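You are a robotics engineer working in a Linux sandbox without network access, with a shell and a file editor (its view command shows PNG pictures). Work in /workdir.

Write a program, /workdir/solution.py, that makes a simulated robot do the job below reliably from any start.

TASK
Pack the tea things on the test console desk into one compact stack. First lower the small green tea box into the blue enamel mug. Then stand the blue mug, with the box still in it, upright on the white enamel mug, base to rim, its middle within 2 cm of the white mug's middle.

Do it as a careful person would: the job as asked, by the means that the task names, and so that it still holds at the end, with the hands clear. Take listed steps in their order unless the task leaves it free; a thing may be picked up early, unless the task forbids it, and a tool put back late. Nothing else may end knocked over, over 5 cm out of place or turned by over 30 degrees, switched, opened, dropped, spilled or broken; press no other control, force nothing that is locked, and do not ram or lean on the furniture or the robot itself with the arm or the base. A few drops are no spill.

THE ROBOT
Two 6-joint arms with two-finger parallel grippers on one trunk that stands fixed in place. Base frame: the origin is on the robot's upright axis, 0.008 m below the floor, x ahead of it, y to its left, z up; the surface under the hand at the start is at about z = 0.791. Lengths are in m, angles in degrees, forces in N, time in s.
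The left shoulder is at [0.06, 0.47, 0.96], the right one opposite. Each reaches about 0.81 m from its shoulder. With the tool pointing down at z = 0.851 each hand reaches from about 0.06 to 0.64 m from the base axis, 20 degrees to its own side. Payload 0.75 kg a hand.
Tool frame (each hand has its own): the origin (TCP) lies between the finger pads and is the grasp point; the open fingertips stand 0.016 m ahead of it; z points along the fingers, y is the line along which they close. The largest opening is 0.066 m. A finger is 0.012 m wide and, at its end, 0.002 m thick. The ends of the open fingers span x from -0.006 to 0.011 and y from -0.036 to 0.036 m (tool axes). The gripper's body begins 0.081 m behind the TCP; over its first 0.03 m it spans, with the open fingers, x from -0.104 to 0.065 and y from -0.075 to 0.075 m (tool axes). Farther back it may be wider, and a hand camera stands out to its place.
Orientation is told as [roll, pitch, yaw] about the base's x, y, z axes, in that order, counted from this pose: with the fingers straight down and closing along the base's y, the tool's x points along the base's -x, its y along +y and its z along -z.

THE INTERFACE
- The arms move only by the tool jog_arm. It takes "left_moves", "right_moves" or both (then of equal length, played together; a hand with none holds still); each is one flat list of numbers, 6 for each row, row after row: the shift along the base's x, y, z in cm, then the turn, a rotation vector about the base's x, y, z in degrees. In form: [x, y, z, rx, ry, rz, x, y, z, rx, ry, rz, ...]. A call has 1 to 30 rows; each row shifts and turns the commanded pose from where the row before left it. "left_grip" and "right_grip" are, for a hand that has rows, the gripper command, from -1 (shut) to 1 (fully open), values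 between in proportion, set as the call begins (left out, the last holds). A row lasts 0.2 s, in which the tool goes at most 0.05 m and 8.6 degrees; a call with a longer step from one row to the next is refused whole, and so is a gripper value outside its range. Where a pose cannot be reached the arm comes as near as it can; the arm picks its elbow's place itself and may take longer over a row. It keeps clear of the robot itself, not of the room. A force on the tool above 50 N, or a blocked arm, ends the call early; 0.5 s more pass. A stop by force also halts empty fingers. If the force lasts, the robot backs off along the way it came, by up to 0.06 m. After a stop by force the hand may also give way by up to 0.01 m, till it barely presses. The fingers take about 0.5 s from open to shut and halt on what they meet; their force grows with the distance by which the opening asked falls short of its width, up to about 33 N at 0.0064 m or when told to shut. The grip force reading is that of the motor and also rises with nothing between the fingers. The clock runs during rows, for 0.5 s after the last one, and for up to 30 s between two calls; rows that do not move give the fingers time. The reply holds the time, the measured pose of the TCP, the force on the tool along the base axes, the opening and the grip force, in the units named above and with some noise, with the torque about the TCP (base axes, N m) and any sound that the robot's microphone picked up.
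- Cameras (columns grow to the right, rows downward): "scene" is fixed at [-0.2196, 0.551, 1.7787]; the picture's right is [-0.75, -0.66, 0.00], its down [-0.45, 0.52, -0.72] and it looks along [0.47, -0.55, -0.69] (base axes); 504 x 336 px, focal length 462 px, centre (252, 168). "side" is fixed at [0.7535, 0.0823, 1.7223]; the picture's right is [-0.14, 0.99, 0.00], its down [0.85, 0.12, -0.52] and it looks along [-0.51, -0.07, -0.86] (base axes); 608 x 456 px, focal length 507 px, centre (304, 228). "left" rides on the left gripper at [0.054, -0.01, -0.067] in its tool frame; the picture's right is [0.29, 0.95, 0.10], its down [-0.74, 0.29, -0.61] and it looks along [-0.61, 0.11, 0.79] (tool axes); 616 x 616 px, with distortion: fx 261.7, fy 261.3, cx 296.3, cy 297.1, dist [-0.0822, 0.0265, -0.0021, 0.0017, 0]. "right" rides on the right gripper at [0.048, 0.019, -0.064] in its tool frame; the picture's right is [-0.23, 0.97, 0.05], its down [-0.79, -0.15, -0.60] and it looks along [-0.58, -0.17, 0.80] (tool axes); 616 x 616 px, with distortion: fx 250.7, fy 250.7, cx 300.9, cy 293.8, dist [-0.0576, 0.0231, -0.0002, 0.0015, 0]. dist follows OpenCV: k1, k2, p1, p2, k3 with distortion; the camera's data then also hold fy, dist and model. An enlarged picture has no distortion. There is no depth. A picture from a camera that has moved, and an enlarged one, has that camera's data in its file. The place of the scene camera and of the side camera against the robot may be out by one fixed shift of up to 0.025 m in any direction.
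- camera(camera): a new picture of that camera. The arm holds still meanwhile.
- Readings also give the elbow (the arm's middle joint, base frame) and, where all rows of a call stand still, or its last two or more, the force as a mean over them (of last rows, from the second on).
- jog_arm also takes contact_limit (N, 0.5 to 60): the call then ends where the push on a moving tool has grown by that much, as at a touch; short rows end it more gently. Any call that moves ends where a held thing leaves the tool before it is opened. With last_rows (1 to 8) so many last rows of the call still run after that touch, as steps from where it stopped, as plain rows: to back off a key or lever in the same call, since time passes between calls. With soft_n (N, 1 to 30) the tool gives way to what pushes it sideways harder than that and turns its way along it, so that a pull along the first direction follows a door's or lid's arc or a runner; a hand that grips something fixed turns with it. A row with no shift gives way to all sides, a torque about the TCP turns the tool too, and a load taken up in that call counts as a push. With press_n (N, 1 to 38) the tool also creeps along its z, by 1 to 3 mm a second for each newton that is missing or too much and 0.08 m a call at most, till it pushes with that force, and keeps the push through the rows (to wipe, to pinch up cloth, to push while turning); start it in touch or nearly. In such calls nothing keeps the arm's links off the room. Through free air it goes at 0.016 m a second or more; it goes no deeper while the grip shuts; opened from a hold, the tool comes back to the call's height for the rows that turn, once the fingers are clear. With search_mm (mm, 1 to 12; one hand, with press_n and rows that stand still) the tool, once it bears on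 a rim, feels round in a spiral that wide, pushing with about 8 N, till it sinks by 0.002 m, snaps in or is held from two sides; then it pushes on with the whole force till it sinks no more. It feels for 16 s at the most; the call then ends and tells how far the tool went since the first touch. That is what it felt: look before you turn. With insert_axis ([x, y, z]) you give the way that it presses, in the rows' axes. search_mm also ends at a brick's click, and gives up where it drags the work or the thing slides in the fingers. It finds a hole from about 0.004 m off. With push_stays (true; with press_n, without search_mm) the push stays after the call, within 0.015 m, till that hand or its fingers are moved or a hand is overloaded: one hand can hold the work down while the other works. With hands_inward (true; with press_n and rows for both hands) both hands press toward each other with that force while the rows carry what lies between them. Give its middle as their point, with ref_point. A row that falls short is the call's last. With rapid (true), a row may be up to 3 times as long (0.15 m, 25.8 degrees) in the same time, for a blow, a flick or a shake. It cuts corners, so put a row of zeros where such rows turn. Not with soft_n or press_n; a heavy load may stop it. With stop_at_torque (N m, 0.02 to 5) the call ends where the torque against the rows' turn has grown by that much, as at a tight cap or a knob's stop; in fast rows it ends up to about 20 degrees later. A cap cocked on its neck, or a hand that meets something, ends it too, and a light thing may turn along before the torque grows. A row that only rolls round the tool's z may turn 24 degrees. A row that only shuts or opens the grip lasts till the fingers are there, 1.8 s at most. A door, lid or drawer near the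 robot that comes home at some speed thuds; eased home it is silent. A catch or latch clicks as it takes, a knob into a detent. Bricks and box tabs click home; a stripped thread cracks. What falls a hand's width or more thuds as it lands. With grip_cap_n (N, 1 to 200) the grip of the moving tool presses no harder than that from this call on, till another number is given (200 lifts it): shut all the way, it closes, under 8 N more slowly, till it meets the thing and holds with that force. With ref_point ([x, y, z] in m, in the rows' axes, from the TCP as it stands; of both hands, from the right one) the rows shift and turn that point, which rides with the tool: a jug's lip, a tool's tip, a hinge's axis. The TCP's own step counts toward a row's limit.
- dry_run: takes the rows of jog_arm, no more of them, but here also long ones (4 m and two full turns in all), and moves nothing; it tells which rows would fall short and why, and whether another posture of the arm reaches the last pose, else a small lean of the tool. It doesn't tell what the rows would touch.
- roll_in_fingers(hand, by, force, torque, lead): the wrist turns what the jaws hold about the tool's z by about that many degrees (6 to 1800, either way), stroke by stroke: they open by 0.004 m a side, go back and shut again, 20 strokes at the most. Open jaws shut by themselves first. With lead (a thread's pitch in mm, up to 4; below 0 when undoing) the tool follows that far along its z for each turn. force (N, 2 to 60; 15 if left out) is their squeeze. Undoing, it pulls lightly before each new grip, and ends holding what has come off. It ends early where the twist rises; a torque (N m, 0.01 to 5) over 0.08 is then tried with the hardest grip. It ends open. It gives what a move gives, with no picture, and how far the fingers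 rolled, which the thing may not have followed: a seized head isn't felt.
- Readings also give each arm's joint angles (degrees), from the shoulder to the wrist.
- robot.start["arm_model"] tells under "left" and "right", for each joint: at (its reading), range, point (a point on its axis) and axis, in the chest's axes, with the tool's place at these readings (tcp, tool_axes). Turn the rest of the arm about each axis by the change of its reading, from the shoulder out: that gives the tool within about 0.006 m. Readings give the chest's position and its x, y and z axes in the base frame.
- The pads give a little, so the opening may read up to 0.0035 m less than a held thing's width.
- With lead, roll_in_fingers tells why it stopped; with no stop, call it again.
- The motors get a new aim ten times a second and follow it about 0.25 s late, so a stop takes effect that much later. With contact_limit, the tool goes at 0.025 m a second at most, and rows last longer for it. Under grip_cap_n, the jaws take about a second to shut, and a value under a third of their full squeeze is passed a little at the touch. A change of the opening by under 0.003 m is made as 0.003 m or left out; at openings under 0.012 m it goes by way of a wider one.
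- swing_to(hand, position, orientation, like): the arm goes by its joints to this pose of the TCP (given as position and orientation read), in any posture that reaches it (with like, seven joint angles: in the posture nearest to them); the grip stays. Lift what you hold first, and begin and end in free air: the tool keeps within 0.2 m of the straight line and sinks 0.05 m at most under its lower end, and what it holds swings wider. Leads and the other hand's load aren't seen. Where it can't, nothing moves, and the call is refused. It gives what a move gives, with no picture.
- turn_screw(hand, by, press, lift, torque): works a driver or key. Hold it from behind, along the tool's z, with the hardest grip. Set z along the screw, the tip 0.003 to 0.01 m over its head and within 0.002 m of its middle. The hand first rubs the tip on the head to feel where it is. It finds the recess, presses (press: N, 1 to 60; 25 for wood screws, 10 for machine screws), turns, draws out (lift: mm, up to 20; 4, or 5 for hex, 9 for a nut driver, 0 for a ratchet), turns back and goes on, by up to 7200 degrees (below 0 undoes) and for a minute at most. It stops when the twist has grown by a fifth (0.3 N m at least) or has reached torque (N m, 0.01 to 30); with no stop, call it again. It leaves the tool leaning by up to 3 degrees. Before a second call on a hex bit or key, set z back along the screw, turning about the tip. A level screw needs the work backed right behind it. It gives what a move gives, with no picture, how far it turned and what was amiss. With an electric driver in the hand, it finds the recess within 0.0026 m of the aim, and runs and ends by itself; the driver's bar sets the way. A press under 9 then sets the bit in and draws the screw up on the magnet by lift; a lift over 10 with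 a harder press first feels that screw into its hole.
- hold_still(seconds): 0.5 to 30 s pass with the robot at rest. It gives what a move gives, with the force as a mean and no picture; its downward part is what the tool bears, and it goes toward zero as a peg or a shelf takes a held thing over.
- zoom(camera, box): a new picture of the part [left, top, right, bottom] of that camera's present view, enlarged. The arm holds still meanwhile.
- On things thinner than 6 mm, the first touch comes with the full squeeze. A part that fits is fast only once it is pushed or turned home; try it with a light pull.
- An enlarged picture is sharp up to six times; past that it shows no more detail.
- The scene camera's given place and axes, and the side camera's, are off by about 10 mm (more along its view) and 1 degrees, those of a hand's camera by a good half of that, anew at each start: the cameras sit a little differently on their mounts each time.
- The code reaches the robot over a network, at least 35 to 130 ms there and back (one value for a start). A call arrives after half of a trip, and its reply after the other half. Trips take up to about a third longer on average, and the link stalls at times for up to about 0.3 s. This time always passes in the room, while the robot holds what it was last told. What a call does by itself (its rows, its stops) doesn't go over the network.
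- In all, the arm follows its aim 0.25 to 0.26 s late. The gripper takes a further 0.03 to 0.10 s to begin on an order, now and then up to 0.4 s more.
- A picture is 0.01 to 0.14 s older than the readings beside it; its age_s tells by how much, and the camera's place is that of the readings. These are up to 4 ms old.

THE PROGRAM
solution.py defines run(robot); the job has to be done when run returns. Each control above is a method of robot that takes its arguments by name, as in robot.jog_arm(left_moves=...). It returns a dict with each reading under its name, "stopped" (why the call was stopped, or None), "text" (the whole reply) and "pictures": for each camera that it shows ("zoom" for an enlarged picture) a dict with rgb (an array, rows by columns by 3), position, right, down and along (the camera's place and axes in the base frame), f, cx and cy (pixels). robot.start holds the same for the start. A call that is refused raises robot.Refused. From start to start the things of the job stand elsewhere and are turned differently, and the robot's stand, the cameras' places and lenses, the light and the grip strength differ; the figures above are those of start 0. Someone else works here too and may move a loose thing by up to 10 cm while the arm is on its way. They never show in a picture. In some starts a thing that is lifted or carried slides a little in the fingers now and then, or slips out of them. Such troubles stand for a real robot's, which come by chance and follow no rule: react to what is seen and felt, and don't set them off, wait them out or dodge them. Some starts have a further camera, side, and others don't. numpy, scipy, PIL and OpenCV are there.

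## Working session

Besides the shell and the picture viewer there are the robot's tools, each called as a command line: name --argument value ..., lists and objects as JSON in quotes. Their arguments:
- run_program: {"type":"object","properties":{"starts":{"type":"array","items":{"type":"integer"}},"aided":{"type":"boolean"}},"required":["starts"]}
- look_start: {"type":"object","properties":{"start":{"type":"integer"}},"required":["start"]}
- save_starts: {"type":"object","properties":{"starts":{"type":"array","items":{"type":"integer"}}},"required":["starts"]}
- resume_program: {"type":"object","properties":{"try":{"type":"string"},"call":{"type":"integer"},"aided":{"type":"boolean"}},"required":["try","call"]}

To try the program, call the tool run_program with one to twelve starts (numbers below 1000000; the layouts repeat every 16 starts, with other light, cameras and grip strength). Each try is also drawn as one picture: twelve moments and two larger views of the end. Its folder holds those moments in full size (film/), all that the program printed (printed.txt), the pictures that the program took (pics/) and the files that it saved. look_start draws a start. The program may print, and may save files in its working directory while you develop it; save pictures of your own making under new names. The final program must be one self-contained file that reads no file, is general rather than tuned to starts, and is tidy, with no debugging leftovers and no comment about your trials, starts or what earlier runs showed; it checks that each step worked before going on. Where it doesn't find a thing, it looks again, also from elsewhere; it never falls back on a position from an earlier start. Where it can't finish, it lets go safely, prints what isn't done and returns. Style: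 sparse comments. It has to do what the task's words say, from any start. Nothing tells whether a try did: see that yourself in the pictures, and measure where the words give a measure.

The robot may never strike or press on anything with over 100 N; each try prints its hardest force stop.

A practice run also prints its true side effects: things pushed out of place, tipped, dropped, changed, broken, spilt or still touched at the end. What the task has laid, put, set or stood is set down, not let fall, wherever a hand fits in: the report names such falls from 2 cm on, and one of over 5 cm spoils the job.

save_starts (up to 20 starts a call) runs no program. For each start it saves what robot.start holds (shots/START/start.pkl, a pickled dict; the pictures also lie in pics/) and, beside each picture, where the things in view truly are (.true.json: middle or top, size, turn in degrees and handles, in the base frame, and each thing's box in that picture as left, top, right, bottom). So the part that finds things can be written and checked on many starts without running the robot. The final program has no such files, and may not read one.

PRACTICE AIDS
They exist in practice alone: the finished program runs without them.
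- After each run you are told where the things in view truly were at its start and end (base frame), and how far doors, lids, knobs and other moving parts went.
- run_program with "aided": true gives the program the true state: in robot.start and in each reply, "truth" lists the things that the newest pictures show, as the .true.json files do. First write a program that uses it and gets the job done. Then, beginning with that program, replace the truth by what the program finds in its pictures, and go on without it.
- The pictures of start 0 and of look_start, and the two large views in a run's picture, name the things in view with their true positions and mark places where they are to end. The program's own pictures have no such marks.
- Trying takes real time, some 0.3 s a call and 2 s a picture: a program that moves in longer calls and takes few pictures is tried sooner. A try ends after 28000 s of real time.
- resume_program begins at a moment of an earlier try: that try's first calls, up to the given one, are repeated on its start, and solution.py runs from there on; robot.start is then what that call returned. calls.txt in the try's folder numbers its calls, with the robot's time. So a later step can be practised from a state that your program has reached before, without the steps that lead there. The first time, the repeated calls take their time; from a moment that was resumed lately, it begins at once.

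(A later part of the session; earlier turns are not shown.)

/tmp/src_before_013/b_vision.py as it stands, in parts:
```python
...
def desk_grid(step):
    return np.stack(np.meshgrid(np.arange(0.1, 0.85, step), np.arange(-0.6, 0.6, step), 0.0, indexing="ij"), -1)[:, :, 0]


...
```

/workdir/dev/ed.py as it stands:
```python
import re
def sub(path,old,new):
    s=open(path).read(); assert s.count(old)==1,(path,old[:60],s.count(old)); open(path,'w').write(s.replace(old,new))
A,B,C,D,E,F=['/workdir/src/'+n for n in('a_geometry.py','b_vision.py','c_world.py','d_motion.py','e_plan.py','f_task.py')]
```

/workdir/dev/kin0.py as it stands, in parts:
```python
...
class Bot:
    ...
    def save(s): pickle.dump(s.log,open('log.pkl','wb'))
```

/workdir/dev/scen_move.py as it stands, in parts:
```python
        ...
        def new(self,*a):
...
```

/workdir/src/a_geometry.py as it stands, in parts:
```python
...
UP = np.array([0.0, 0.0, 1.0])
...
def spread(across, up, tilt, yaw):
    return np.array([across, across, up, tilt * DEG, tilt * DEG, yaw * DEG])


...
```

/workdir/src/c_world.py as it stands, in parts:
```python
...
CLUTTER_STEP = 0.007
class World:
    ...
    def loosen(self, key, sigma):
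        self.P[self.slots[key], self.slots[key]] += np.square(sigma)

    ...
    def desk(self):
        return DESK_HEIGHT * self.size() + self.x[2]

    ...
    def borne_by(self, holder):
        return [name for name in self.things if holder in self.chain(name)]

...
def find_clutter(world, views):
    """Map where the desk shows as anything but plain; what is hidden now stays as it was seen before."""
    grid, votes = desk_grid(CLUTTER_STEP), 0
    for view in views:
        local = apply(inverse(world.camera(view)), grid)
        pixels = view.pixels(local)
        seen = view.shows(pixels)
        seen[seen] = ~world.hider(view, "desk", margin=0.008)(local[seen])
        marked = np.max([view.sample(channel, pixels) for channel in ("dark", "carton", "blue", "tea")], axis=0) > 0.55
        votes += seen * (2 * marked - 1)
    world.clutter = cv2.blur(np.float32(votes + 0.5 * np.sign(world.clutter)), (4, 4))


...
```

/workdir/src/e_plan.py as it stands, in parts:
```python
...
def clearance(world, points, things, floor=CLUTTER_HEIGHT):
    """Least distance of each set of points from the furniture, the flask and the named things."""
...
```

```bash
cd /workdir && cat src/d_motion.py src/e_plan.py
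```

```text
# ---------------------------------------------------------------- moving and looking

FRICTION = np.array([0.15, 0.95, 0.55, 0.1, 0.25, 0.1]) * DEG
LOOKOUTS = np.array([[-45, -45, 130, 0, 65, 0], [-25, -35, 112, 0, 78, 25], [-65, -10, 88, 0, 88, -20],
                     [15, -45, 130, 0, 80, 45]]) * DEG
STANDBYS = np.array(list(itertools.product((-72, -58, -45, -30, -10, 15), [-45], [130], [0], (40, 52, 65, 78), [0]))) * DEG


class Setback(Exception):
    """A step did not go as planned."""


def mirrored(hand, postures):
    return postures * np.where([1, 0, 0, 1, 0, 1], SIDE[hand], 1)


class Body:
    """The robot's arms and cameras, worked through the estimate of the scene."""

    def __init__(self, robot):
        self.robot, self.world = robot, World(robot.start)
        self.whole = {camera: View(camera, picture) for camera, picture in robot.start["pictures"].items()}
        self.command = {hand: read_pose(robot.start, hand) for hand in HANDS}
        self.lag = {hand: np.array([-FRICTION, FRICTION]) for hand in HANDS}
        self.halts = 0

    def joints(self, hand):
        return self.world.arms[hand].solve(read_pose(self.world.reading, hand))[0]

    def note(self, hand, reading):
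        before = self.joints(hand)
        self.world.reading = reading
        travel = min(1.0, np.abs(self.joints(hand) - before).max() / (30 * DEG))
        self.world.loosen(hand + " joints", np.array([0.05, 0.05, 0.1, 0.3, 0.3, 0.2, 0, 0]) * DEG * np.sqrt(travel))
        self.world.loosen(hand + " play", PLAY * np.sqrt(0.1 + travel))

    def jog(self, hand, poses, **options):
        rows = []
        for pose in poses:
            step = gap(pose, self.command[hand])
            parts = int(max(norm(step[:3]) / 0.045, norm(step[3:]) / (8 * DEG))) + 1
            rows += [np.r_[step[:3] * 100, step[3:] / DEG] / parts] * parts
            self.command[hand] = pose
        for first in range(0, len(rows), 30):
            reply = self.robot.jog_arm(**{hand + "_moves": np.ravel(rows[first:first + 30]).tolist()}, **options)
            self.note(hand, reply)
            if reply["stopped"] or "out of reach" in reply["text"]:
                self.anchor(hand)
                self.halts += 1
                raise Setback(reply["stopped"] or "the arm fell short")

    def follow(self, hand, path):
        """Go along joint readings, leading each joint by the lag that its friction causes."""
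        lag, start = self.lag[hand], self.joints(hand)
        senses, trail = [], start
        for q in path:
            trail = np.clip(trail, q - 0.06 * DEG, q + 0.06 * DEG)
            senses.append((q - trail) / (0.06 * DEG))
        aims = np.array(path) + lag.mean(0) + np.array(senses) * (lag[1] - lag[0]) / 2
        self.jog(hand, self.world.arms[hand].forward(np.r_[aims, aims[-1:], aims[-1:]]))
        end = self.joints(hand)
        for j in np.flatnonzero(np.abs(senses[-1]) > 0.99):
            side = int(senses[-1][j] > 0)
            short = np.clip(path[-1][j] - end[j], -0.7 * DEG, 0.7 * DEG)
            lag[side, j] += 0.8 * short
            lag[1 - side, j] += 0.3 * short
        lag[:] = lag.mean(0) + np.outer((-0.5, 0.5), np.clip(lag[1] - lag[0], 0.6 * FRICTION, 3.5 * FRICTION))

    def joints_for(self, hand, poses):
        """The joint readings at which the tool truly has these poses."""
        play = self.world.value(hand + " play")
        q, spare = self.world.arms[hand].solve(np.array([nudge(pose, -play) for pose in poses]))
        if spare.min() < 0.002:
            raise Setback("a place is out of reach")
        return np.array([each - self.world.joint_error(hand, each) for each in q])

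    def line(self, hand, target, step=0.02):
        start = self.world.tool(hand)
        way = gap(target, start)
        count = int(max(norm(way[:3]), 0.2 * norm(way[3:])) / step) + 1
        self.follow(hand, self.joints_for(hand, [nudge(start, way * (k + 1) / count) for k in range(count)]))

    def sweep(self, hand, *goals):
        path = [self.joints(hand)]
        for goal in goals:
            count = int(np.max(np.abs(goal - path[-1]) / (np.array([3.5, 4, 5, 7, 6, 8]) * DEG))) + 1
            path += list(np.linspace(path[-1], goal, count + 1)[1:])
        self.follow(hand, path[1:])

    def settle(self, hand, target, tolerance=0.0012):
        for _ in range(5):
            error = gap(target, self.world.tool(hand))
            if norm(error[:3]) + 0.05 * norm(error[3:]) < tolerance:
                break
            self.line(hand, target)

    def anchor(self, hand):
        """Give the arm an absolute command where it stands, so that its command is known."""
        pose = self.command[hand] = self.world.arms[hand].forward(self.joints(hand) + self.lag[hand].mean(0))
        angles = Rotation.from_matrix(pose[:3, :3] @ TOOL_DOWN).as_euler("xyz", degrees=True)
        with contextlib.suppress(self.robot.Refused):
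            self.note(hand, self.robot.swing_to(hand=hand, position=pose[:3, 3].tolist(), orientation=angles.tolist(),
                                                like=list(self.world.reading[hand + "_joint angles"])))

    def grip(self, hand, opening, **options):
        order = float(np.clip(2 * opening / FULL_OPENING - 1, -1, 1))
        self.jog(hand, [self.command[hand]] * 7, **{hand + "_grip": order}, **options)

    def picture(self, camera):
        self.whole[camera] = View(camera, self.robot.camera(camera=camera)["pictures"][camera])
        return self.whole[camera]

    def pictures(self):
        return [self.picture(camera) for camera in list(self.whole)]

    def close_up(self, camera, names):
        """An enlarged picture of the things, or None where this camera has them out of view."""
        world, whole = self.world, self.whole[camera]
        eye = world.tool(camera) @ world.mount(camera) if camera in HANDS else world.camera(whole)
        hulls = [apply(inverse(eye) @ world.pose(name), BOX_VERTICES * 1.3 if name == "box" else
                       np.r_[ring(0.06, 0, 12), ring(0.085, 0.075, 12), ring(0.06, 0.1, 12)]) for name in names]
        pixels = [p for p in map(whole.pixels, hulls) if whole.shows(p).mean() > 0.25]
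        if not pixels:
            return None
        limit = np.array([whole.width, whole.height])
        pixels = np.concatenate(pixels).clip(0, limit)
        share = max((np.ptp(pixels, axis=0) / limit).max(), 1 / 6)
        if share > 0.7:
            return self.picture(camera)
        corner = np.clip((pixels.min(0) + pixels.max(0) - share * limit) / 2, 0, (1 - share) * limit)
        box = [int(v) for v in np.r_[corner, corner + share * limit]]
        return View(camera, self.robot.zoom(camera=camera, box=box)["pictures"]["zoom"])

    def close_ups(self, names):
        return [view for view in (self.close_up(camera, names) for camera in self.whole) if view]


# ---------------------------------------------------------------- planning

CLUTTER_HEIGHT = 0.03
PAD = np.array([0.002, 0.0, 0.009])
BOX_DEPTHS, RIM_DEPTH = (0.0173, 0.024), 0.018
ROOM = {"box": 0.022, "blue": 0.013}
RELEASE = {"box": 0.007, "blue": 0.012}
RISE = {"box": MUG_HEIGHT + 0.032, "blue": 0.052}
HOVER = 0.05

PALM_POINTS = np.concatenate([solid.points(step) for solid, step in zip(PALM, (0.045, 0.05, 0.07))])
FOREARM_POINTS = LINK.points(0.1)
MUG_POINTS = np.r_[ring(WALL_OUTER, 0, 10), ring(RIM_RADIUS, MUG_HEIGHT, 10), HANDLE[2::2]]
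BOX_FLIPS = [frame()] + [frame(R=about(axis, np.pi)) for axis in range(3)]

# tool: the tool in the thing's axes before it shuts; held: the thing in the tool's axes after it.
Grasp = namedtuple("Grasp", "tool held width cost")
Plan = namedtuple("Plan", "cost hand grasp goal")


def finger_points(opening, count=5):
    finger = np.r_[np.linspace(FINGER_TIP, FINGER_KNEE, count).reshape(-1, 3), FINGER_ROOT] + (0, opening / 2, 0)
    return np.r_[finger, finger * (1, -1, 1)]


def open_for(name, grasp):
    return min(grasp.width + ROOM[name], FULL_OPENING)


def arm_points(world, hand, tools, extra=np.zeros((0, 3))):
    """Points on the hand's body and the forearm, and extra ones that ride with the tool."""
    arm = world.arms[hand]
    local = np.r_[PALM_POINTS, apply(world.mount(hand), HAND_CAMERA.hull.points), extra]
    return np.concatenate([apply(tools, local), apply(arm.links(arm.solve(tools)[0])[1], FOREARM_POINTS)], -2)


def thing_points(world, name):
    return (corners(-BOX_HALF, BOX_HALF) if name == "box" else MUG_POINTS) * world.size(name)


def box_distance(world, points):
    pose = world.pose("box")
    return (np.abs((points - pose[:3, 3]) @ pose[:3, :3]) - BOX_HALF * world.size("box")).max(-1)


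def clearance(world, points, things, floor=CLUTTER_HEIGHT):
    """Least distance of each set of points from the furniture, the flask and the named things."""
    size = world.size()

    def upright(foot, radius, height):
        return np.maximum(norm(points[..., :2] - foot[:2]) - radius * size, points[..., 2] - foot[2] - height * size)

    gaps = [points[..., 2] - world.desk() - floor, (world.panel[:3, 3] - points) @ world.panel[:3, 0], STAND.distance(points)]
    gaps += [upright(foot, FLASK_RADIUS, FLASK_HEIGHT) for foot in world.flasks]
    for name in things:
        pose = world.pose(name)
        if name == "box":
            gaps.append(box_distance(world, points))
        else:
            gaps += [upright(pose[:3, 3], RIM_RADIUS, MUG_HEIGHT), upright(point(pose, (0.064 * size, 0, 0)), 0.017, 0.078)]
    return np.min(gaps, axis=(0, -1))


def barrier(value, easy, hard):
    """A cost that begins where a value falls under `easy` and forbids going under `hard`."""
    return np.where(value < hard, np.inf, np.maximum((easy - value) / (easy - hard), 0) ** 2)


def backed_off(tool, rise):
    way = UP - tool[..., :3, 2]
    return shifted(tool, rise * way / way[..., 2:].clip(1))


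def posture_cost(world, hand, tools, things):
    # Near full stretch the joints' friction reads as a force large enough to stop the arm.
    arm = world.arms[hand]
    q, spare = arm.solve(tools)
    slack = np.minimum(q - arm.limits[:, 0], arm.limits[:, 1] - q).min(-1)
    cost = 14 * barrier(spare, 0.07, 0.01) + 3 * barrier(slack, 25 * DEG, 8 * DEG) + 2 * barrier(q[..., 4], 35 * DEG, 12 * DEG)
    cost += 4 * barrier(-tools[..., 2, 2], 1.05, 0.5)
    able = np.isfinite(cost)
    points = arm_points(world, hand, tools[able])
    cost[able] += 14 * barrier(clearance(world, points, things, 0.015), 0.03, 0.002)
    cost[able] += 3 * barrier(points[..., 2].min(-1) - world.desk(), 0.12, 0.015)
    return cost


def pick_costs(world, hand, name, grasps, starts, things):
    """Cost of each grasp (rows) of a thing at each pose (columns), with the arm clear of the given things."""
    tools = starts @ np.array([[grasp.tool] for grasp in grasps])
    cost = np.maximum(*(posture_cost(world, hand, backed_off(tools, rise), things) for rise in (0, HOVER)))
    able = np.nonzero(np.isfinite(cost))
    fingers = apply(tools[able], np.array([finger_points(open_for(name, grasp)) for grasp in grasps])[able[0]])
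    cost[able] += 6 * barrier(clearance(world, fingers, world.apart_from(name), -0.01), 0.015, -0.002)
    return cost + [[grasp.cost] for grasp in grasps]


def place_costs(world, hand, name, helds, goals):
    """Cost of each way of holding a thing (rows) at each goal (columns)."""
    tools = goals @ inverse(np.array(helds))[:, None]
    return np.maximum(*(posture_cost(world, hand, shifted(tools, rise * UP), world.apart_from(name)) for rise in (0, RISE[name])))


def carry_costs(world, hand, name, held, goals):
    """Cost of bringing a thing from where it is to each goal, with this hold."""
    q = world.arms[hand].solve(np.r_[world.pose(name)[None], goals] @ inverse(held))[0]
    return place_costs(world, hand, name, [held], goals)[0] + 0.2 * np.abs(q[1:] - q[0]).max(1) ** 2


def onward_costs(world, name, grasps, starts, goals, goal_costs):
    """Cost of taking a thing with each grasp (rows) from each pose (columns) to its best goal."""
    helds = [grasp.held for grasp in grasps]
    return np.minimum(*(pick_costs(world, hand, name, grasps, starts, world.apart_from(name))
                        + (place_costs(world, hand, name, helds, goals) + goal_costs).min(1, keepdims=True) for hand in HANDS))


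def plan_transfer(world, name, grasps, goals, goal_costs):
    plans = []
    for grasp in (grasp for grasp in grasps if (world.pose(name) @ grasp.tool)[2, 2] < -0.4):
        variants = askew_grasps(world, grasp) if name == "box" else [grasp]
        for hand in HANDS:
            pick = pick_costs(world, hand, name, variants, world.pose(name), world.things)
            place = carry_costs(world, hand, name, grasp.held, goals) + goal_costs
            plans.append(Plan(pick.min() + place.min(), hand, variants[pick.argmin()], goals[place.argmin()]))
    return min(plans, key=lambda plan: plan.cost)


def pinch(contact, closing, pitch):
    """The tool pose with the pads at a point, closing along a line and leaning about it."""
    across = unit(np.cross(closing, -UP))
    R = np.stack([across, closing, np.cross(across, closing)], 1) @ about(1, pitch)
    return frame(contact - R @ PAD, R)


def release_height(world, held, width):
    """How far over the mug's floor the box is when the fingers, deeper in it, could not open."""
    size = world.size()
    fingers = apply(inverse(held), finger_points(width + RELEASE["box"], 60)) / size + (MUG_FLOOR + BOX_HALF[2]) * UP
    return size * (MUG_HEIGHT - fingers[norm(fingers[:, :2]) > WALL_INNER - 0.0028, 2].min(initial=1))


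def box_grasps(world):
    """Grasps near either end of the box, and across its middle to turn it where it lies."""
    half, grasps = BOX_HALF * world.size("box"), []
    for axis, degrees in itertools.product((0, 1), [*range(-56, 57, 7), -90, 90]):
        at_end, width = abs(degrees) < 90, 2 * half[axis]
        depth = BOX_DEPTHS[axis] * np.cos(degrees * DEG)
        tool = pinch(at_end * (half[2] - depth) * UP, np.eye(3)[axis], degrees * DEG)
        cost = 3 * (axis == 0) + 4 * barrier(-release_height(world, inverse(tool), width) * at_end, 0, -0.016)
        grasps += [Grasp(flip @ tool, inverse(tool), width, cost) for flip in BOX_FLIPS]
    return grasps


def askew_grasps(world, grasp):
    """Variants of a grasp for tight places; the box turns square to the fingers as they shut."""
    pose, fingers = world.pose("box"), finger_points(open_for("box", grasp), 12)
    roll, twist = np.array(list(itertools.product((0, -6, 6, -13, 13), (0, -10, 10, -20, 20)))).T
    twists = Rotation.from_rotvec(np.outer(twist, (pose @ grasp.tool)[2, :3]), degrees=True).as_matrix()
    tools = grasp.tool @ frame(PAD, about(0, roll * DEG) @ twists) @ frame(-PAD)
    for _ in range(3):
        gaps = box_distance(world, apply(pose @ tools, fingers)).reshape(len(tools), 2, -1).min(-1)
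        tools = tools @ frame(np.diff(gaps) * (0, 0.5, 0))
    costs = grasp.cost + 0.04 * roll ** 2 + 0.015 * twist ** 2 + 6 * barrier(gaps.mean(1), 0.009, 0.002)
    return [grasp._replace(tool=tool, cost=cost) for tool, cost in zip(tools, costs)]


def rim_pinch(size, sign, pitch):
    """The tool, in a mug's axes, shut as far as the curved wall lets it; and its opening then."""
    tool = pinch((MUG_HEIGHT * size - RIM_DEPTH * np.cos(pitch) ** 2) * UP, np.array([sign, 0.0, 0.0]), pitch)
    edges = np.linspace(FINGER_TIP[:2], FINGER_KNEE[:2], 20)
    face = apply(tool, np.linspace(edges[:, 0], edges[:, 1], 5).reshape(-1, 3))
    face = face[face[:, 2] < MUG_HEIGHT * size]
    shifts = np.linspace(-0.02, 0.02, 41)
    along, toe = face[:, 1] + shifts[:, None], np.abs(face[:, 0])
    inner = (np.sqrt(np.maximum((WALL_INNER * size) ** 2 - along ** 2, 0)) + toe).min(1)
    outer = (np.sqrt(np.maximum((WALL_OUTER * size) ** 2 - along ** 2, 0)) - toe).max(1)
    k = (outer - inner).argmin()
    return shifted(tool, ((inner[k] + outer[k]) / 2, shifts[k], 0)), outer[k] - inner[k]


def rim_grasps(world, angles):
    """Grasps of the blue mug's wall, at these angles from its handle."""
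    pinches = [rim_pinch(world.size(), sign, pitch) for sign in (1, -1) for pitch in np.arange(-45, 46, 9) * DEG]
    grasps = []
    for angle, (tool, width) in itertools.product(angles, pinches):
        tool = frame(R=about(2, angle)) @ tool
        to_handle = norm(apply(tool, finger_points(width + ROOM["blue"], 8))[:, None] - HANDLE * world.size()).min()
        grasps.append(Grasp(tool, inverse(tool), width, 3 * barrier(to_handle, 0.035, 0.014) + 300 * width))
    return grasps


def rim_grasps_beside_box(world):
    blue, grasps = world.pose("blue"), []
    for grasp in rim_grasps(world, yaw_of(inverse(blue) @ world.pose("box")) + np.array([78, 90, 102, -78, -90, -102]) * DEG):
        room = box_distance(world, apply(blue @ grasp.tool, finger_points(grasp.width + ROOM["blue"], 12))).min()
        grasps.append(grasp._replace(cost=grasp.cost + 8 * barrier(room, 0.004, -0.02)))
    return grasps


def stack_goals(world):
    """Poses of the blue mug on the white one; with the handles in line, so are the mugs' middles."""
    turns = np.arange(-48, 49, 12) * DEG
    return world.pose("white") @ frame(STACK_STEP * world.size() * UP, about(2, turns)), 4 * turns ** 2


def box_goals(world):
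    """Poses of the box in the blue mug, rated by how well the mug can be taken beside it afterwards."""
    blue, angles = world.pose("blue"), np.arange(24) * 15 * DEG
    later = onward_costs(world, "blue", rim_grasps(world, angles + np.pi / 2), blue[None], *stack_goals(world))
    centre = (MUG_FLOOR * world.size() + BOX_HALF[2] * world.size("box")) * UP
    return blue @ frame(centre, about(2, angles)), np.tile(later.reshape(2, 12, -1).min((0, 2)).clip(None, 14), 2)


def desk_spots(world):
    """Spots between the things that were found, and so surely on the desk."""
    axes = about(2, yaw_of(world.panel))[:2, :2]
    known = np.array([world.pose(name)[:3, 3] for name in world.things] + world.flasks + [world.panel[:3, 3]])[:, :2] @ axes
    ticks = [np.arange(low + 0.02, high, 0.05) for low, high in zip(known.min(0), known.max(0))]
    return [axes @ spot for spot in itertools.product(*ticks)]


def desk_goals(world, views, name, origin, grasps, goals, goal_costs):
    """Poses on the bare desk, rated by the way from a thing's origin and the way on to its goals."""
    points, turns, poses, costs = thing_points(world, name), np.arange(-150, 181, 30) * DEG, [], []
    find_clutter(world, views)
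    clutter = cKDTree(desk_grid(CLUTTER_STEP)[world.clutter > 0] + (world.desk() + CLUTTER_HEIGHT / 2) * UP)
    faces = [levelled(origin[:3, :3])] + ([np.eye(3)] if origin[2, 2] < 0.7 else [])
    for spot, face in itertools.product([origin[:2, 3]] + desk_spots(world), faces):
        turned = frame((*spot, world.desk() - (points @ face[2]).min()), about(2, turns) @ face)
        room = clearance(world, apply(turned, points), world.apart_from(name), -1)
        cost = 5 * barrier(room, 0.04, 0.008) + 8 * barrier(clutter.query(apply(turned, points))[0].min(1), 0.04, 0.018)
        if np.isfinite(cost).any():
            cost += onward_costs(world, name, grasps, turned, goals, goal_costs).min(0)
        poses.append(turned)
        costs.append(cost + 20 * norm(spot - origin[:2, 3]) + 0.7 * np.abs(turns))
    return np.concatenate(poses), np.concatenate(costs)


def plan_route(world, hand, goal):
    """Tool poses along the clearest of some arched ways to a goal; a load stays level if the arm allows."""
    arm, start, load = world.arms[hand], world.tool(hand), world.borne_by(hand)
    first, last = arm.solve(np.array([start, goal]))[0]
    count = int(np.clip(12 + 40 * norm(goal[:3, 3] - start[:3, 3]) + 4 * np.abs(last - first).max(), 12, 27))
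    share = np.linspace(0, 1, count)[:, None]
    progress = share * share * (3 - 2 * share)
    arch = np.sin(np.pi * share) * min(1, norm(gap(goal, start) * (10, 10, 10, 1, 1, 1)))
    sideways = unit(np.cross(UP, goal[:3, 3] - start[:3, 3]))
    riding = [apply(inverse(start) @ world.pose(name), thing_points(world, name)) for name in load]
    riding = np.concatenate(riding + [finger_points(world.opening(hand))])

    def cost(route):
        q, spare = arm.solve(route)
        if np.abs(np.diff(q, axis=0)).max() > 45 * DEG or spare.min() < min(0.02, spare[0], spare[-1]) - 0.003:
            return np.inf
        points = arm_points(world, hand, route, riding)
        clear = clearance(world, points, world.apart_from(hand))
        if (q < arm.limits[:, 0]).any() or (q > arm.limits[:, 1]).any() or clear.min() < min(0.004, clear[0], clear[-1]) - 0.004:
            return np.inf
        # Someone may have moved a mug, so the way is best kept above the mugs' height.
        steps, low = np.diff(route[:, :3, 3], axis=0), (world.desk() + MUG_HEIGHT + 0.02 - points[1:, :, 2].min(1)).clip(0)
        return (norm(steps).sum() + 200 * low @ norm(steps[:, :2]) - 100 * min(clear.min(), 0.015)
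                + 2500 * np.mean((0.045 - clear).clip(0) ** 2 + (0.045 - spare).clip(0) ** 2))

    for shift_delay, turn_delay, levelling in ((1, 1, 1), (1, 3, 1), (2, 4, 1), (1, 0.5, 1), (1, 1, 0.4)):
        straight = start[:3, 3] + progress ** shift_delay * (goal[:3, 3] - start[:3, 3])
        R = arm.forward(first + progress ** turn_delay * (last - first))[:, :3, :3]
        if load:
            ups = unit(start[2, :3] + progress ** turn_delay * (goal[2, :3] - start[2, :3]))
            R = np.array([turn(levelling * np.cross(each @ up, UP)) @ each for each, up in zip(R, ups)])
        routes = [frame(straight + arch * (up * UP + side * sideways - back * world.panel[:3, 0]), R)
                  for up in (0, 0.03, 0.06, 0.1, 0.15, 0.22) for side in (0, -0.04, 0.04, -0.1, 0.1) for back in (0, 0.04, 0.1)]
        best = min(routes, key=cost)
        if np.isfinite(cost(best)):
            dbg("route", hand, turn_delay, clearance(world, arm_points(world, hand, best, riding), world.apart_from(hand))[::2].round(3) * 1000)  #D
            return best
    raise Setback("no clear way was found")


def room_at(world, hand, posts, route):
    """How clear an idle arm is in each posture of the furniture and of the other arm on its route."""
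    def cloud(hand, tools):
        return arm_points(world, hand, tools, np.r_[finger_points(FULL_OPENING), ring(0.08, 0.03, 8)])

    tools = world.arms[hand].forward(posts)
    room = cKDTree(cloud(OTHER[hand], route).reshape(-1, 3)).query(cloud(hand, tools), distance_upper_bound=0.1)[0].min(-1)
    if world.panel is None:
        return room
    return np.minimum(room, clearance(world, arm_points(world, hand, tools, finger_points(FULL_OPENING)), world.things))
```

```bash
cd /workdir && cat src/f_task.py; cat build.sh; cat /tmp/cl.py; cat dev/scen_move.py
```

```text
# ---------------------------------------------------------------- the job

LABELS = {"blue": "blue mug", "white": "white mug", "box": "tea box"}
STEPS = {"box": ("blue", box_grasps, box_goals), "blue": ("white", rim_grasps_beside_box, stack_goals)}
SQUEEZE = {"box": 9, "blue": 200}
PAUSES = {"blue": (RISE["box"], MUG_HEIGHT + 0.004, MUG_HEIGHT - 0.03), "white": (RISE["blue"], 0.027, 0.012), "desk": (0.045, 0.015)}
SHUT = 0.0012
RELAY_COST = 8


def box_in_mug(world):
    if not {"box", "blue"} <= set(world.things):
        return False
    centre = (inverse(world.pose("blue")) @ world.pose("box"))[:3, 3]
    return norm(centre[:2]) < 0.02 and 0 < centre[2] < (MUG_FLOOR + BOX_HALF[2]) * world.size() + 0.012


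def stacked(world):
    if not {"blue", "white"} <= set(world.things):
        return False
    foot = world.pose("blue")[:3, 3] - world.pose("white")[:3, 3]
    return norm(foot[:2]) < 0.012 and abs(foot[2] - STACK_STEP * world.size()) < 0.008 and tilt_of(world.pose("blue")) < 7 * DEG


class Job(Body):
    def __init__(self, robot):
        super().__init__(robot)
        self.away = set(HANDS)
        self.way_out = None
        self.least_opening = SHUT

    def missing(self):
        return [name for name in LABELS if name not in self.world.things]

    def find(self, views, name):
        """The enlarged pictures that bear out a guess at where a thing is, or None."""
        world, before = self.world, (self.world.x.copy(), self.world.P.copy())
        for finder in FINDERS[name]:
            for _ in finder(world, views, name):
                close = self.close_ups([name])
                if not world.observe(close, [name], trusted=False):
                    return close
                world.x, world.P = map(np.copy, before)
            world.forget(name)
        return None

    def search(self, views):
        """Look afresh for whatever is missing."""
        world = self.world
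        if world.panel is None and not world.things:
            world.observe([view for view in views if view.camera in HANDS], ["fingers"])
        for name in self.missing():
            close = self.find(views, name)
            if close and name != "box":
                find_handle(world, close, name)
            elif close and box_in_mug(world):
                world.put("box", world.pose("box"), spread(0.002, 0.002, 2, 3), "blue")
        dbg_state(self)  #D

    def survey(self):
        """Search from one lookout after another until everything is found."""
        world, at_first, earlier = self.world, self.world.panel is None, []
        for lookout in LOOKOUTS:
            if not self.missing() and (world.flasks or not at_first):
                return
            for hand in HANDS:
                earlier.append(self.whole[hand])
                post, other = mirrored(hand, lookout), world.tool(OTHER[hand])
                if hand not in self.away and room_at(world, hand, post[None], other[None])[0] > 0.04:
                    self.take_post(hand, post)
            views = self.pictures()
            self.search(views)
            if at_first and not self.missing():
                find_flasks(world, views + earlier)
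                find_panel(world, views + earlier)
                find_clutter(world, views)
        if self.missing():
            raise Setback("the " + " and the ".join(map(LABELS.get, self.missing())) + " can't be seen")

    def survey_with_load(self, hand, aside):
        """The load may hide what is missing, so it is carried aside if one look is not enough."""
        if self.missing():
            self.search(self.pictures())
        if self.missing():
            self.travel(hand, aside)
            self.survey()

    def watch(self, names):
        """Check on things in enlarged pictures and tell whether all are there; what stood and has gone is forgotten."""
        world = self.world
        names = [name for name in names if name in world.things]
        held, views = [name for name in names if world.things[name][0] in HANDS], self.close_ups(names)
        for name in names:
            world.loosen(name, spread(0.001, 0.001, 1.5, 1.5) if name in held else spread(0.0005, 0.0001, 0.1, 0.5))
        lost = [name for name in world.observe(views, names) if not regain(world, views, name)]
        for name in set(lost).difference(held):
            world.forget(name)
        lost and dbg("LOST", lost)  #D
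        dbg_state(self)  #D
        return not lost

    def take_post(self, hand, post):
        if np.abs(post - self.joints(hand)).max() > 5 * DEG:
            self.sweep(hand, post)

    def stand_by(self, hand, route):
        """Bring the idle hand to where it is clear of the other's route and sees its lower end past its fingers."""
        world, view, posts = self.world, self.whole[hand], mirrored(hand, STANDBYS)
        work = np.r_[min(route[[0, -1], :3, 3], key=lambda end: end[2])[:2], world.desk() + MUG_HEIGHT]
        pixels = view.pixels(point(inverse(world.arms[hand].forward(posts) @ world.mount(hand)), work))
        cost = norm(pixels / (2 * view.width, view.height) - (0.25, 0.22)).clip(0, 0.5)
        cost += 20 * (0.07 - room_at(world, hand, posts, route)).clip(0) + 0.1 * norm(posts - self.joints(hand))
        self.take_post(hand, posts[cost.argmin()])

    def travel(self, hand, goal):
        route = plan_route(self.world, hand, goal)
        self.stand_by(OTHER[hand], route)
        self.away.add(hand)
        self.follow(hand, self.joints_for(hand, route[1:]))

    def back_out(self, hand):
        if self.way_out is not None:
            self.settle(hand, self.way_out, 0.007)
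            self.way_out = None

    def holds(self, hand):
        if not self.world.borne_by(hand):
            return False
        self.note(hand, self.robot.hold_still(seconds=1.5))
        return self.world.opening(hand) > self.least_opening

    def let_go(self, hand, by):
        """Open a little; fingers that are wedged in the mug take hold again and try higher up."""
        wanted = min(self.world.opening(hand) + by, FULL_OPENING)
        for _ in range(3):
            self.grip(hand, wanted)
            if self.world.opening(hand) > wanted - 0.0022:
                return
            self.grip(hand, 0)
            self.line(hand, shifted(self.world.tool(hand), 0.005 * UP))
        raise Setback("the fingers do not open")

    def withdraw(self, hand):
        world, post = self.world, mirrored(hand, LOOKOUTS[0])
        if world.panel is not None:
            try:
                self.back_out(hand)
                self.travel(hand, world.arms[hand].forward(post))
            except Setback as trouble:
                print("Leaving upward instead:", trouble)
        if world.panel is None or np.abs(post - self.joints(hand)).max() > 15 * DEG:
            self.anchor(hand)
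            self.sweep(hand, self.joints(hand) - (0, 10 * DEG, 0, 0, 0, 0), post)
        self.grip(hand, FULL_OPENING)
        self.away.discard(hand)
        self.way_out = None

    def free(self, hand):
        """Set down on the spot what is still held, and bring the hand back to its lookout."""
        world = self.world
        if self.holds(hand):
            height = min(apply(world.pose(name), thing_points(world, name))[:, 2].min() for name in world.borne_by(hand))
            self.way_out = shifted(world.tool(hand), max(world.desk() + HOVER - height, 0) * UP)
            with contextlib.suppress(Setback):
                self.jog(hand, [shifted(self.command[hand], (world.desk() - height) * UP)], contact_limit=15)
        self.let_go(hand, RELEASE["blue"])
        world.forget(hand)
        self.withdraw(hand)

    def pick(self, hand, name, grasp):
        world = self.world

        def target(rise):
            return backed_off(world.pose(name) @ grasp.tool, rise)

        self.grip(hand, open_for(name, grasp))
        self.travel(hand, target(HOVER + 0.015))
        self.way_out = world.tool(hand)
        if not self.watch([other for other in world.things if 0.05 < norm(gap(world.pose(other), world.pose(name))[:2]) < 0.14]):
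            raise Setback(f"something next to the {LABELS[name]} has moved")
        for rise in (0.032, 0.0, 0.0):
            if not self.watch(world.borne_by(name) if rise else [name]):
                raise Setback(f"the {LABELS[name]} is not as it was expected")
            dbg("pick err", gap(world.tool(hand), target(0)) * MM)  #D
            self.settle(hand, target(rise))
        dbg("pick end", gap(world.tool(hand), target(0)) * MM)  #D
        if norm(gap(world.tool(hand), target(0))[:3]) > 0.008:
            raise Setback(f"the fingers did not get round the {LABELS[name]}")
        self.grip(hand, 0, grip_cap_n=SQUEEZE[name])
        dbg("width", world.opening(hand), round(grasp.width, 4), world.reading[hand + "_grip_force"])  #D
        self.least_opening = max(SHUT, grasp.width - 0.007)
        if not self.least_opening < world.opening(hand) < grasp.width + 0.007:
            raise Setback(f"the grasp missed the {LABELS[name]}")
        world.put(name, world.tool(hand) @ grasp.held, spread(0.003, 0.003, 4, 4), hand)
        self.way_out = backed_off(world.tool(hand), 0.04)

    def sits_well(self, hand, name, grasp):
        """Whether a held thing shows, and the pads are still well below its upper edge."""
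        if not self.watch([name]):
            return False
        pad = point(inverse(self.world.pose(name)) @ self.world.tool(hand), PAD)
        dbg("held", gap(inverse(self.world.tool(hand)) @ self.world.pose(name), grasp.held) * MM, (pad - point(inverse(grasp.held), PAD)) * 1000, self.world.opening(hand))  #D
        return pad[2] < point(inverse(grasp.held), PAD)[2] + 0.011

    def place(self, hand, name, support, goals, goal_costs):
        world = self.world

        def held():
            return inverse(world.tool(hand)) @ world.pose(name)

        def target(rise):
            return shifted(world.base(support) @ seat @ inverse(held()), rise * UP)

        def error():
            return gap(world.pose(name), world.base(support) @ seat)

        costs = carry_costs(world, hand, name, held(), goals) + goal_costs
        if not np.isfinite(costs.min()):
            raise Setback(f"the {LABELS[name]} can't be set down with this hold")
        seat = inverse(world.base(support)) @ goals[costs.argmin()]
        self.travel(hand, target(PAUSES[support][0]))
        self.way_out = world.tool(hand)
        for rise in PAUSES[support][:-1]:
            for tolerance in (0.003, 0.003, 0.004, 0.005):
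                self.settle(hand, target(rise))
                if not self.watch([name, support]) and support != "desk":
                    raise Setback(f"the {LABELS[name]} or the {LABELS[support]} is not where it was expected")
                dbg("place err", error() * MM, world.opening(hand))  #D
                if norm(error()[:2]) + 0.03 * norm(error()[3:5]) < tolerance:
                    break
            else:
                raise Setback(f"the {LABELS[name]} can't be brought over its place")
        self.settle(hand, target(PAUSES[support][-1]))
        lowest = release_height(world, held(), world.opening(hand)) if support == "blue" else -1
        for push in (0.002, 0.004, 0.006, None):
            self.watch([name])
            dbg("final err", error() * MM, round(lowest, 4))  #D
            if error()[2] < max(lowest, 0) + 0.004 and norm(error()[:2]) < 0.008:
                break
            if push is None or norm(error()[3:5]) > 12 * DEG:
                raise Setback(f"the {LABELS[name]} does not go down into its place")
            self.line(hand, target(max(lowest, -push)), 0.006)
        self.let_go(hand, RELEASE[name])
        world.put(name, world.base(support) @ seat, spread(0.003, 0.003, 3, 4), "blue" if support == "blue" else "desk")
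        self.way_out = backed_off(world.tool(hand), HOVER)

    def choose(self, name, grasps, goals):
        """The plan for a thing, and the poses on the desk to stop at if it is more easily moved in two goes."""
        world = self.world
        plan = plan_transfer(world, name, grasps, *goals)
        if plan.cost > RELAY_COST + 4:
            stops = desk_goals(world, self.pictures(), name, world.pose(name), grasps, *goals)
            relay = plan_transfer(world, name, grasps, *stops)
            dbg("relay", plan.cost, relay.cost, gap(relay.goal, world.pose(name) @ relay.grasp.tool @ relay.grasp.held) * MM)  #D
            if relay.cost + RELAY_COST < plan.cost:
                return relay, stops
        if not np.isfinite(plan.cost):
            raise Setback(f"no safe way to move the {LABELS[name]} was found")
        return plan, None

    def move(self, name):
        world, (support, grasps_of, goals_of) = self.world, STEPS[name]
        grasps, goals = grasps_of(world), goals_of(world)
        (_, hand, grasp, _), stops = self.choose(name, grasps, goals)
        dbg("plan", name, hand, bool(stops), round(np.arccos(-(world.pose(name) @ grasp.tool)[2, 2]) / DEG), round(grasp.cost, 1))  #D
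        self.pick(hand, name, grasp)
        origin, aside = world.pose(name), shifted(self.way_out, HOVER * UP)
        for tries_left in reversed(range(7)):
            try:
                self.back_out(hand)
                if tries_left < 3:
                    print(f"Putting the {LABELS[name]} down for a new hold.")
                    self.place(hand, name, "desk", *desk_goals(world, self.pictures(), name, origin, grasps, *goals))
                elif not self.sits_well(hand, name, grasp):
                    print(f"The {LABELS[name]} has slid in the fingers and is put back.")
                    self.place(hand, name, "desk", origin[None], 0)
                elif stops:
                    self.place(hand, name, "desk", *stops)
                else:
                    self.survey_with_load(hand, aside)
                    self.place(hand, name, support, *goals_of(world))
                break
            except Setback as trouble:
                if not (tries_left and self.holds(hand)):
                    raise
                print("Trying again:", trouble)
                dbg("RETRY", trouble)  #D
        self.withdraw(hand)
        self.watch(["blue", "box"])

    def work(self):
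        stalls = 0
        for tries_left in reversed(range(16)):
            try:
                for hand in sorted(self.away):
                    self.free(hand)
                if tries_left < 2 or stalls > 2 or self.halts > 9:
                    return
                self.survey()
                if box_in_mug(self.world) and stacked(self.world):
                    return
                self.move("blue" if box_in_mug(self.world) else "box")
            except (Setback, self.robot.Refused) as trouble:
                print("Starting over:", trouble)
                dbg("SETBACK", trouble)  #D
                stalls += not self.away


def run(robot):
    job = Job(robot)
    job.work()
    for done, result in ((box_in_mug, "the tea box is in the blue mug"), (stacked, "the blue mug stands on the white mug")):
        print("Done:" if done(job.world) else "Not done:", result)
cd /workdir
if [ "$1" = final ]; then cat src/*.py | grep -v '#D$' > solution.py; else cat src/*.py $1 dev/dbg.py dev/logger.py > solution.py; fi
python3 -m py_compile solution.py
exec(open('/workdir/dev/common.py').read())
ims=[]
for r,idx in(('014_start34',(0,3,4,5)),('014_start24',(0,4)),('014_start28',(0,)),('014_start29',(0,)),('014_start32',(0,)),('013_start20',(0,)),('011_start21',(0,)),('014_start35',(0,))):
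    cs=pickle.load(open(f'/workdir/dev/sets/{r}.pkl','rb')); cl=-1
    for i in idx:
        c=cs[i]; w=world_of(c['world']); w.clutter=cl; views=[view_of(k,p) for k,p in c['pics'].items()]; t=time.time(); find_clutter(w,views); cl=w.clutter; print(r,c['k'],round(time.time()-t,1),end=' | ')
        im=cv2.resize(np.where(cl[...,None]>0,40,220).astype(np.uint8).repeat(3,2),None,fx=2,fy=2,interpolation=0)
        for n,col in(('blue',(0,0,255)),('white',(255,0,255)),('box',(0,200,0))):
            if n in w.things: p=w.pose(n)[:2,3]; cv2.circle(im,(int((p[1]+.6)/.0035),int((p[0]-.1)/.0035)),12 if n!='box' else 8,col,1)
        ims.append(np.pad(im[::-1,::-1],((2,2),(2,2),(0,0))))
Image.fromarray(np.vstack([np.hstack(ims[i:i+4]) for i in range(0,12,4)])).save('/tmp/a.png')


# ======== development only: no side camera, and beliefs shifted as if things had been moved
_plain=run
def run(robot):
    robot.start={**robot.start,'pictures':{c:p for c,p in robot.start['pictures'].items() if c!='side'}}
    rng=np.random.default_rng(int(abs(robot.start['pictures']['scene']['position'][0])*1e6))
    todo=[('move','box','box'),('sits_well','box','blue'),('move','blue','blue'),('sits_well','blue','white')]
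    def hook(method):
        old=getattr(Job,method)
        def new(self,*a):
            name=a[0] if method=='move' else a[1]
            for t in todo:
                if t[:2]==(method,name):
                    todo.remove(t); w=self.world; h,A=w.things[t[2]]
                    for _ in range(50):
                        d=np.r_[unit(rng.normal(size=2))*rng.uniform(0.01,0.1),0,0,0,rng.uniform(-.6,.6)]
                        if clearance(w,apply(nudge(w.pose(t[2]),d),thing_points(w,t[2])),w.apart_from(t[2]),-1)>0.03: break
                    w.things[t[2]]=h,nudge(A,d); dbg('SHIFT',t,d*MM); break
            return old(self,*a)
        setattr(Job,method,new)
    hook('move'); hook('sits_well')
    _plain(robot)
```

```bash
cd /workdir && export OMP_NUM_THREADS=1 && python3 - <<'E'
exec(open('/workdir/dev/ed.py').read())
sub(C,'grid, votes = desk_grid(CLUTTER_STEP), 0','grid, votes = desk_grid(CLUTTER_STEP) + world.desk() * UP, 0')
E
./build.sh && python3 /tmp/cl.py
```

```text
014_start34 30 0.1 | 014_start34 122 0.1 | 014_start34 131 0.1 | 014_start34 172 0.1 | 014_start24 30 0.1 | 014_start24 136 0.1 | 014_start28 30 0.1 | 014_start29 30 0.1 | 014_start32 30 0.1 | 013_start20 61 0.1 | 011_start21 20 0.1 | 014_start35 34 0.1 | 
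```

View /tmp/a.png

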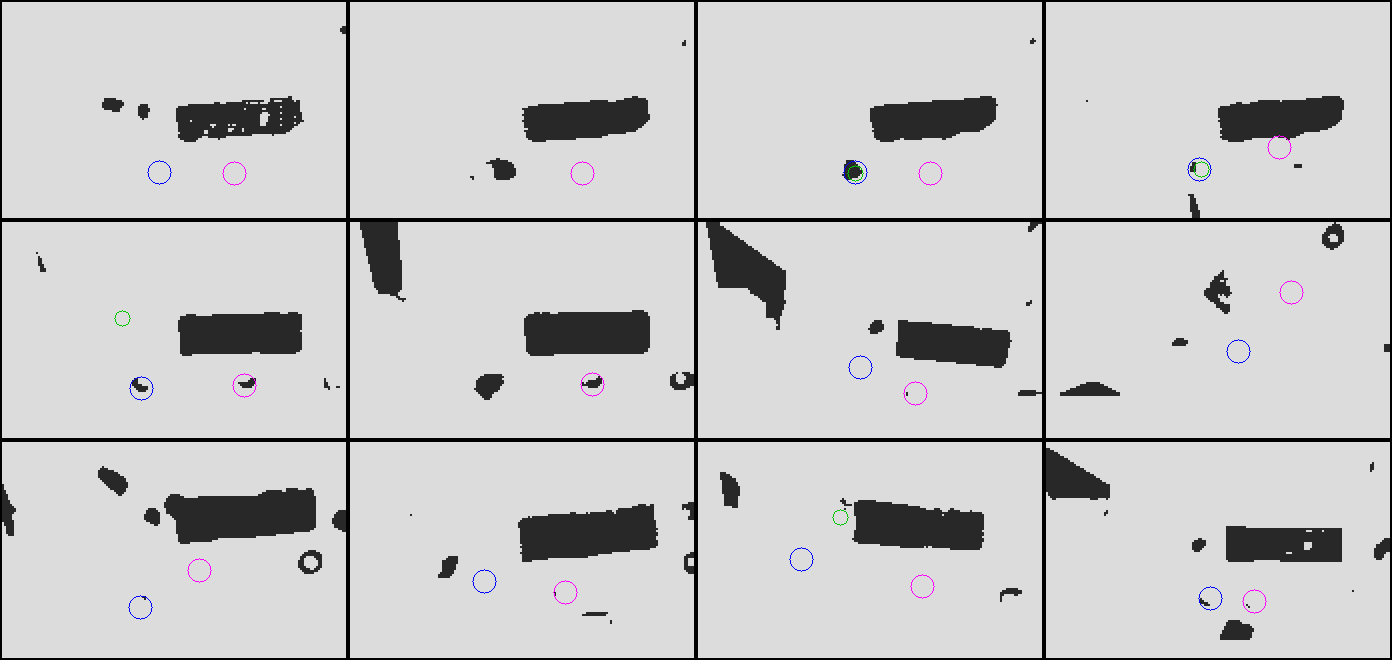

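View /workdir/start0/pics/000_scene.png

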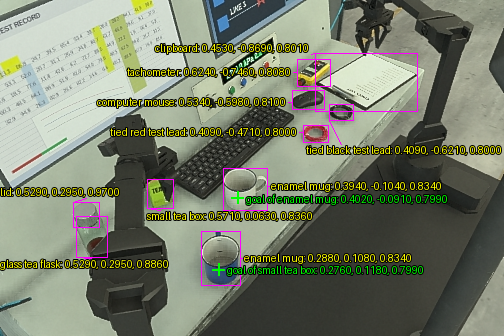

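```bash
cd /workdir && export OMP_NUM_THREADS=1 && python3 - <<'E'
exec(open('/workdir/dev/ed.py').read())
sub(C,'''        votes += seen * (2 * marked - 1)
''','''        votes += seen * (2 * marked - 1)
    votes[clearance(world, grid[:, :, None], world.borne_by("desk"), -1) < 0.005] = -1
''')
sub(F,'''                print("Trying again:", trouble)
''','''                print("Trying again:", trouble)
                world.loosen(support, spread(0.003, 0, 0, 0))
''')
E
./build.sh && python3 /tmp/cl.py; python3 -c "
from scipy.spatial import cKDTree; import numpy as np
print(cKDTree(np.zeros((0,3))).query(np.zeros((2,4,3)))[0])"; cat dev/layoutsim.py; ./build.sh dev/scen_move.py
```

```text
014_start34 30 0.1 | 014_start34 122 0.1 | 014_start34 131 0.1 | 014_start34 172 0.1 | 014_start24 30 0.1 | 014_start24 136 0.1 | 014_start28 30 0.1 | 014_start29 30 0.1 | 014_start32 30 0.1 | 013_start20 61 0.2 | 011_start21 20 0.1 | 014_start35 34 0.1 | [[inf inf inf inf]
 [inf inf inf inf]]
exec(open('/workdir/dev/common.py').read())
W=pickle.load(open('/workdir/dev/layouts.pkl','rb')); dbg=lambda *a:None
def tilt(T): return round(np.arccos(-T[2,2])/DEG)
def cluttered(world,views,points): return np.zeros(points.shape[:-1],bool)
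def desk_spots(world,_d=desk_spots): return _d(world)[::5]
def layout(seed):
    rng=np.random.default_rng(seed); w=world_of(list(W.values())[rng.integers(len(W))]); s=w.size()
    R=about(2,yaw_of(w.panel)); d=w.panel[:3,3]@R[:,0]; t0=(w.flasks[0]@R)[1]-0.28 if abs(yaw_of(w.panel))>.3 else 0
    t0+=rng.uniform(-.04,.04)
    at=lambda n,t:R@[d+n,t0+t,w.desk()]
    while True:
        box=frame(at(rng.uniform(-.2,-.035),rng.uniform(-.03,.21))+BOX_HALF[2]*s*UP,about(2,rng.uniform(0,6.3)))
        flask=at(rng.uniform(-.19,-.065),rng.uniform(.19,.4)); blue=frame(at(rng.uniform(-.36,-.18)*s,rng.uniform(.02,.2)),R@about(2,rng.uniform(-1.1,0.2)))
        white=frame(at(rng.uniform(-.37,-.22)*s,rng.uniform(-.32,-.07)),about(2,rng.uniform(0,6.3)))
        if norm((box[:3,3]-flask)[:2])>.108*s and norm((box-blue)[:2,3])>.13*s and norm(blue[:3,3]-flask)>.13 and norm((blue-white)[:2,3])>.15 and min(blue[0,3],white[0,3])>.235: break
    w.flasks=[flask]
    for n,p in(('box',box),('blue',blue),('white',white)): w.put(n,p,spread(.002,.002,2,2))
    return w,f"{seed} s{s:.2f} d{d:.2f} box {((box[:3,3]@R-[d,0,0])[:2]*1000).astype(int)} y{(yaw_of(box)-yaw_of(w.panel))/DEG%180:.0f} fl {((flask-box[:3,3])@R*1000).astype(int)[:2]}"
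def one(seed):
    w,line=layout(seed); job=Job.__new__(Job); job.world=w; job.pictures=lambda:[]; worst=0
    for name in('box','blue'):
        support,go,ga=STEPS[name]
        for step in range(3):
            try:
                p,stops=job.choose(name,go(w),ga(w)); worst=max(worst,p.cost)
                T=w.pose(name)@p.grasp.tool; G=p.goal@inverse(p.grasp.held)
                line+=f" [{name} {p.cost:.1f}{p.hand[0]} t{tilt(T)} w{p.grasp.width*1000:.0f}{' relay' if stops else ''}]"
                try:
                    w.tool=lambda hand,read=None: w.arms[p.hand].forward(mirrored(p.hand,LOOKOUTS[0])); line+='a'; plan_route(w,p.hand,backed_off(T,.065))
                    w.tool=lambda hand,read=None: backed_off(T,.04)
                    w.put(name,w.tool(0)@p.grasp.held,spread(.002,.002,2,2),p.hand); line+='c'
                    plan_route(w,p.hand,shifted(G,PAUSES['desk' if stops else support][0]*UP))
                finally: del w.tool; w.put(name,p.goal,spread(.002,.002,2,2),'blue' if name=='box' and not stops else 'desk')
            except Setback as e: return 999,line+' FAIL '+name+' '+str(e)[:12]
            if not stops: break
    return worst,line
if __name__=='__main__':
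    from multiprocessing import Pool
    seeds=range(int(sys.argv[1]),int(sys.argv[2])) if len(sys.argv)==3 else map(int,sys.argv[1].split(','))
    with Pool(2) as p: res=p.map(one,seeds,1)
    c=np.array([r[0] for r in res]); print(np.histogram(c,[0,8,12,16,22,30,998,1000])[0])
    for k,l in sorted(res)[::-1]:
        if k>22 or len(sys.argv)==2: print(l)
```

View /tmp/a.png

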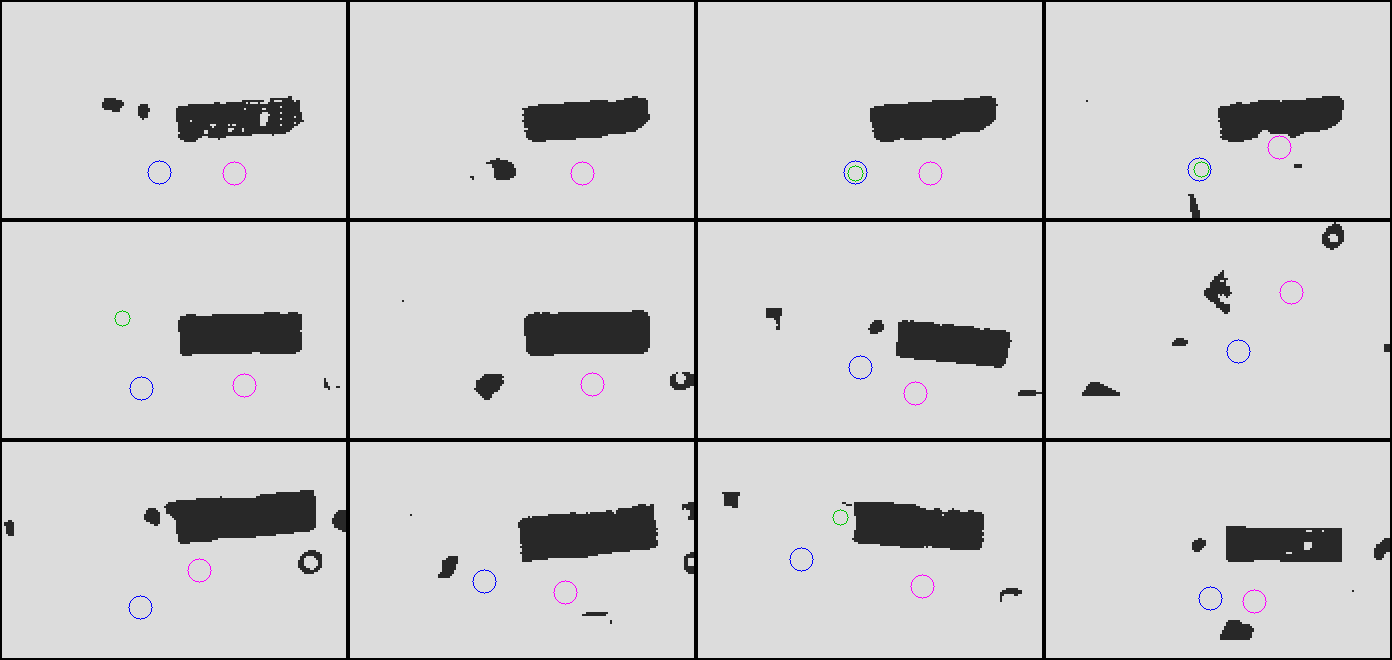

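```bash
cd /workdir && ls shots/29/pics; python3 -c "
from PIL import Image
a=Image.open('shots/29/pics/000_scene.png');b=Image.open('shots/29/pics/000_side.png')
im=Image.new('RGB',(a.width+b.width,b.height));im.paste(a,(0,0));im.paste(b,(a.width,0));im.save('/tmp/b.png')"
```

```text
000_left.json
000_left.png
000_left.true.json
000_right.json
000_right.png
000_right.true.json
000_scene.json
000_scene.png
000_scene.true.json
000_side.json
000_side.png
000_side.true.json
```

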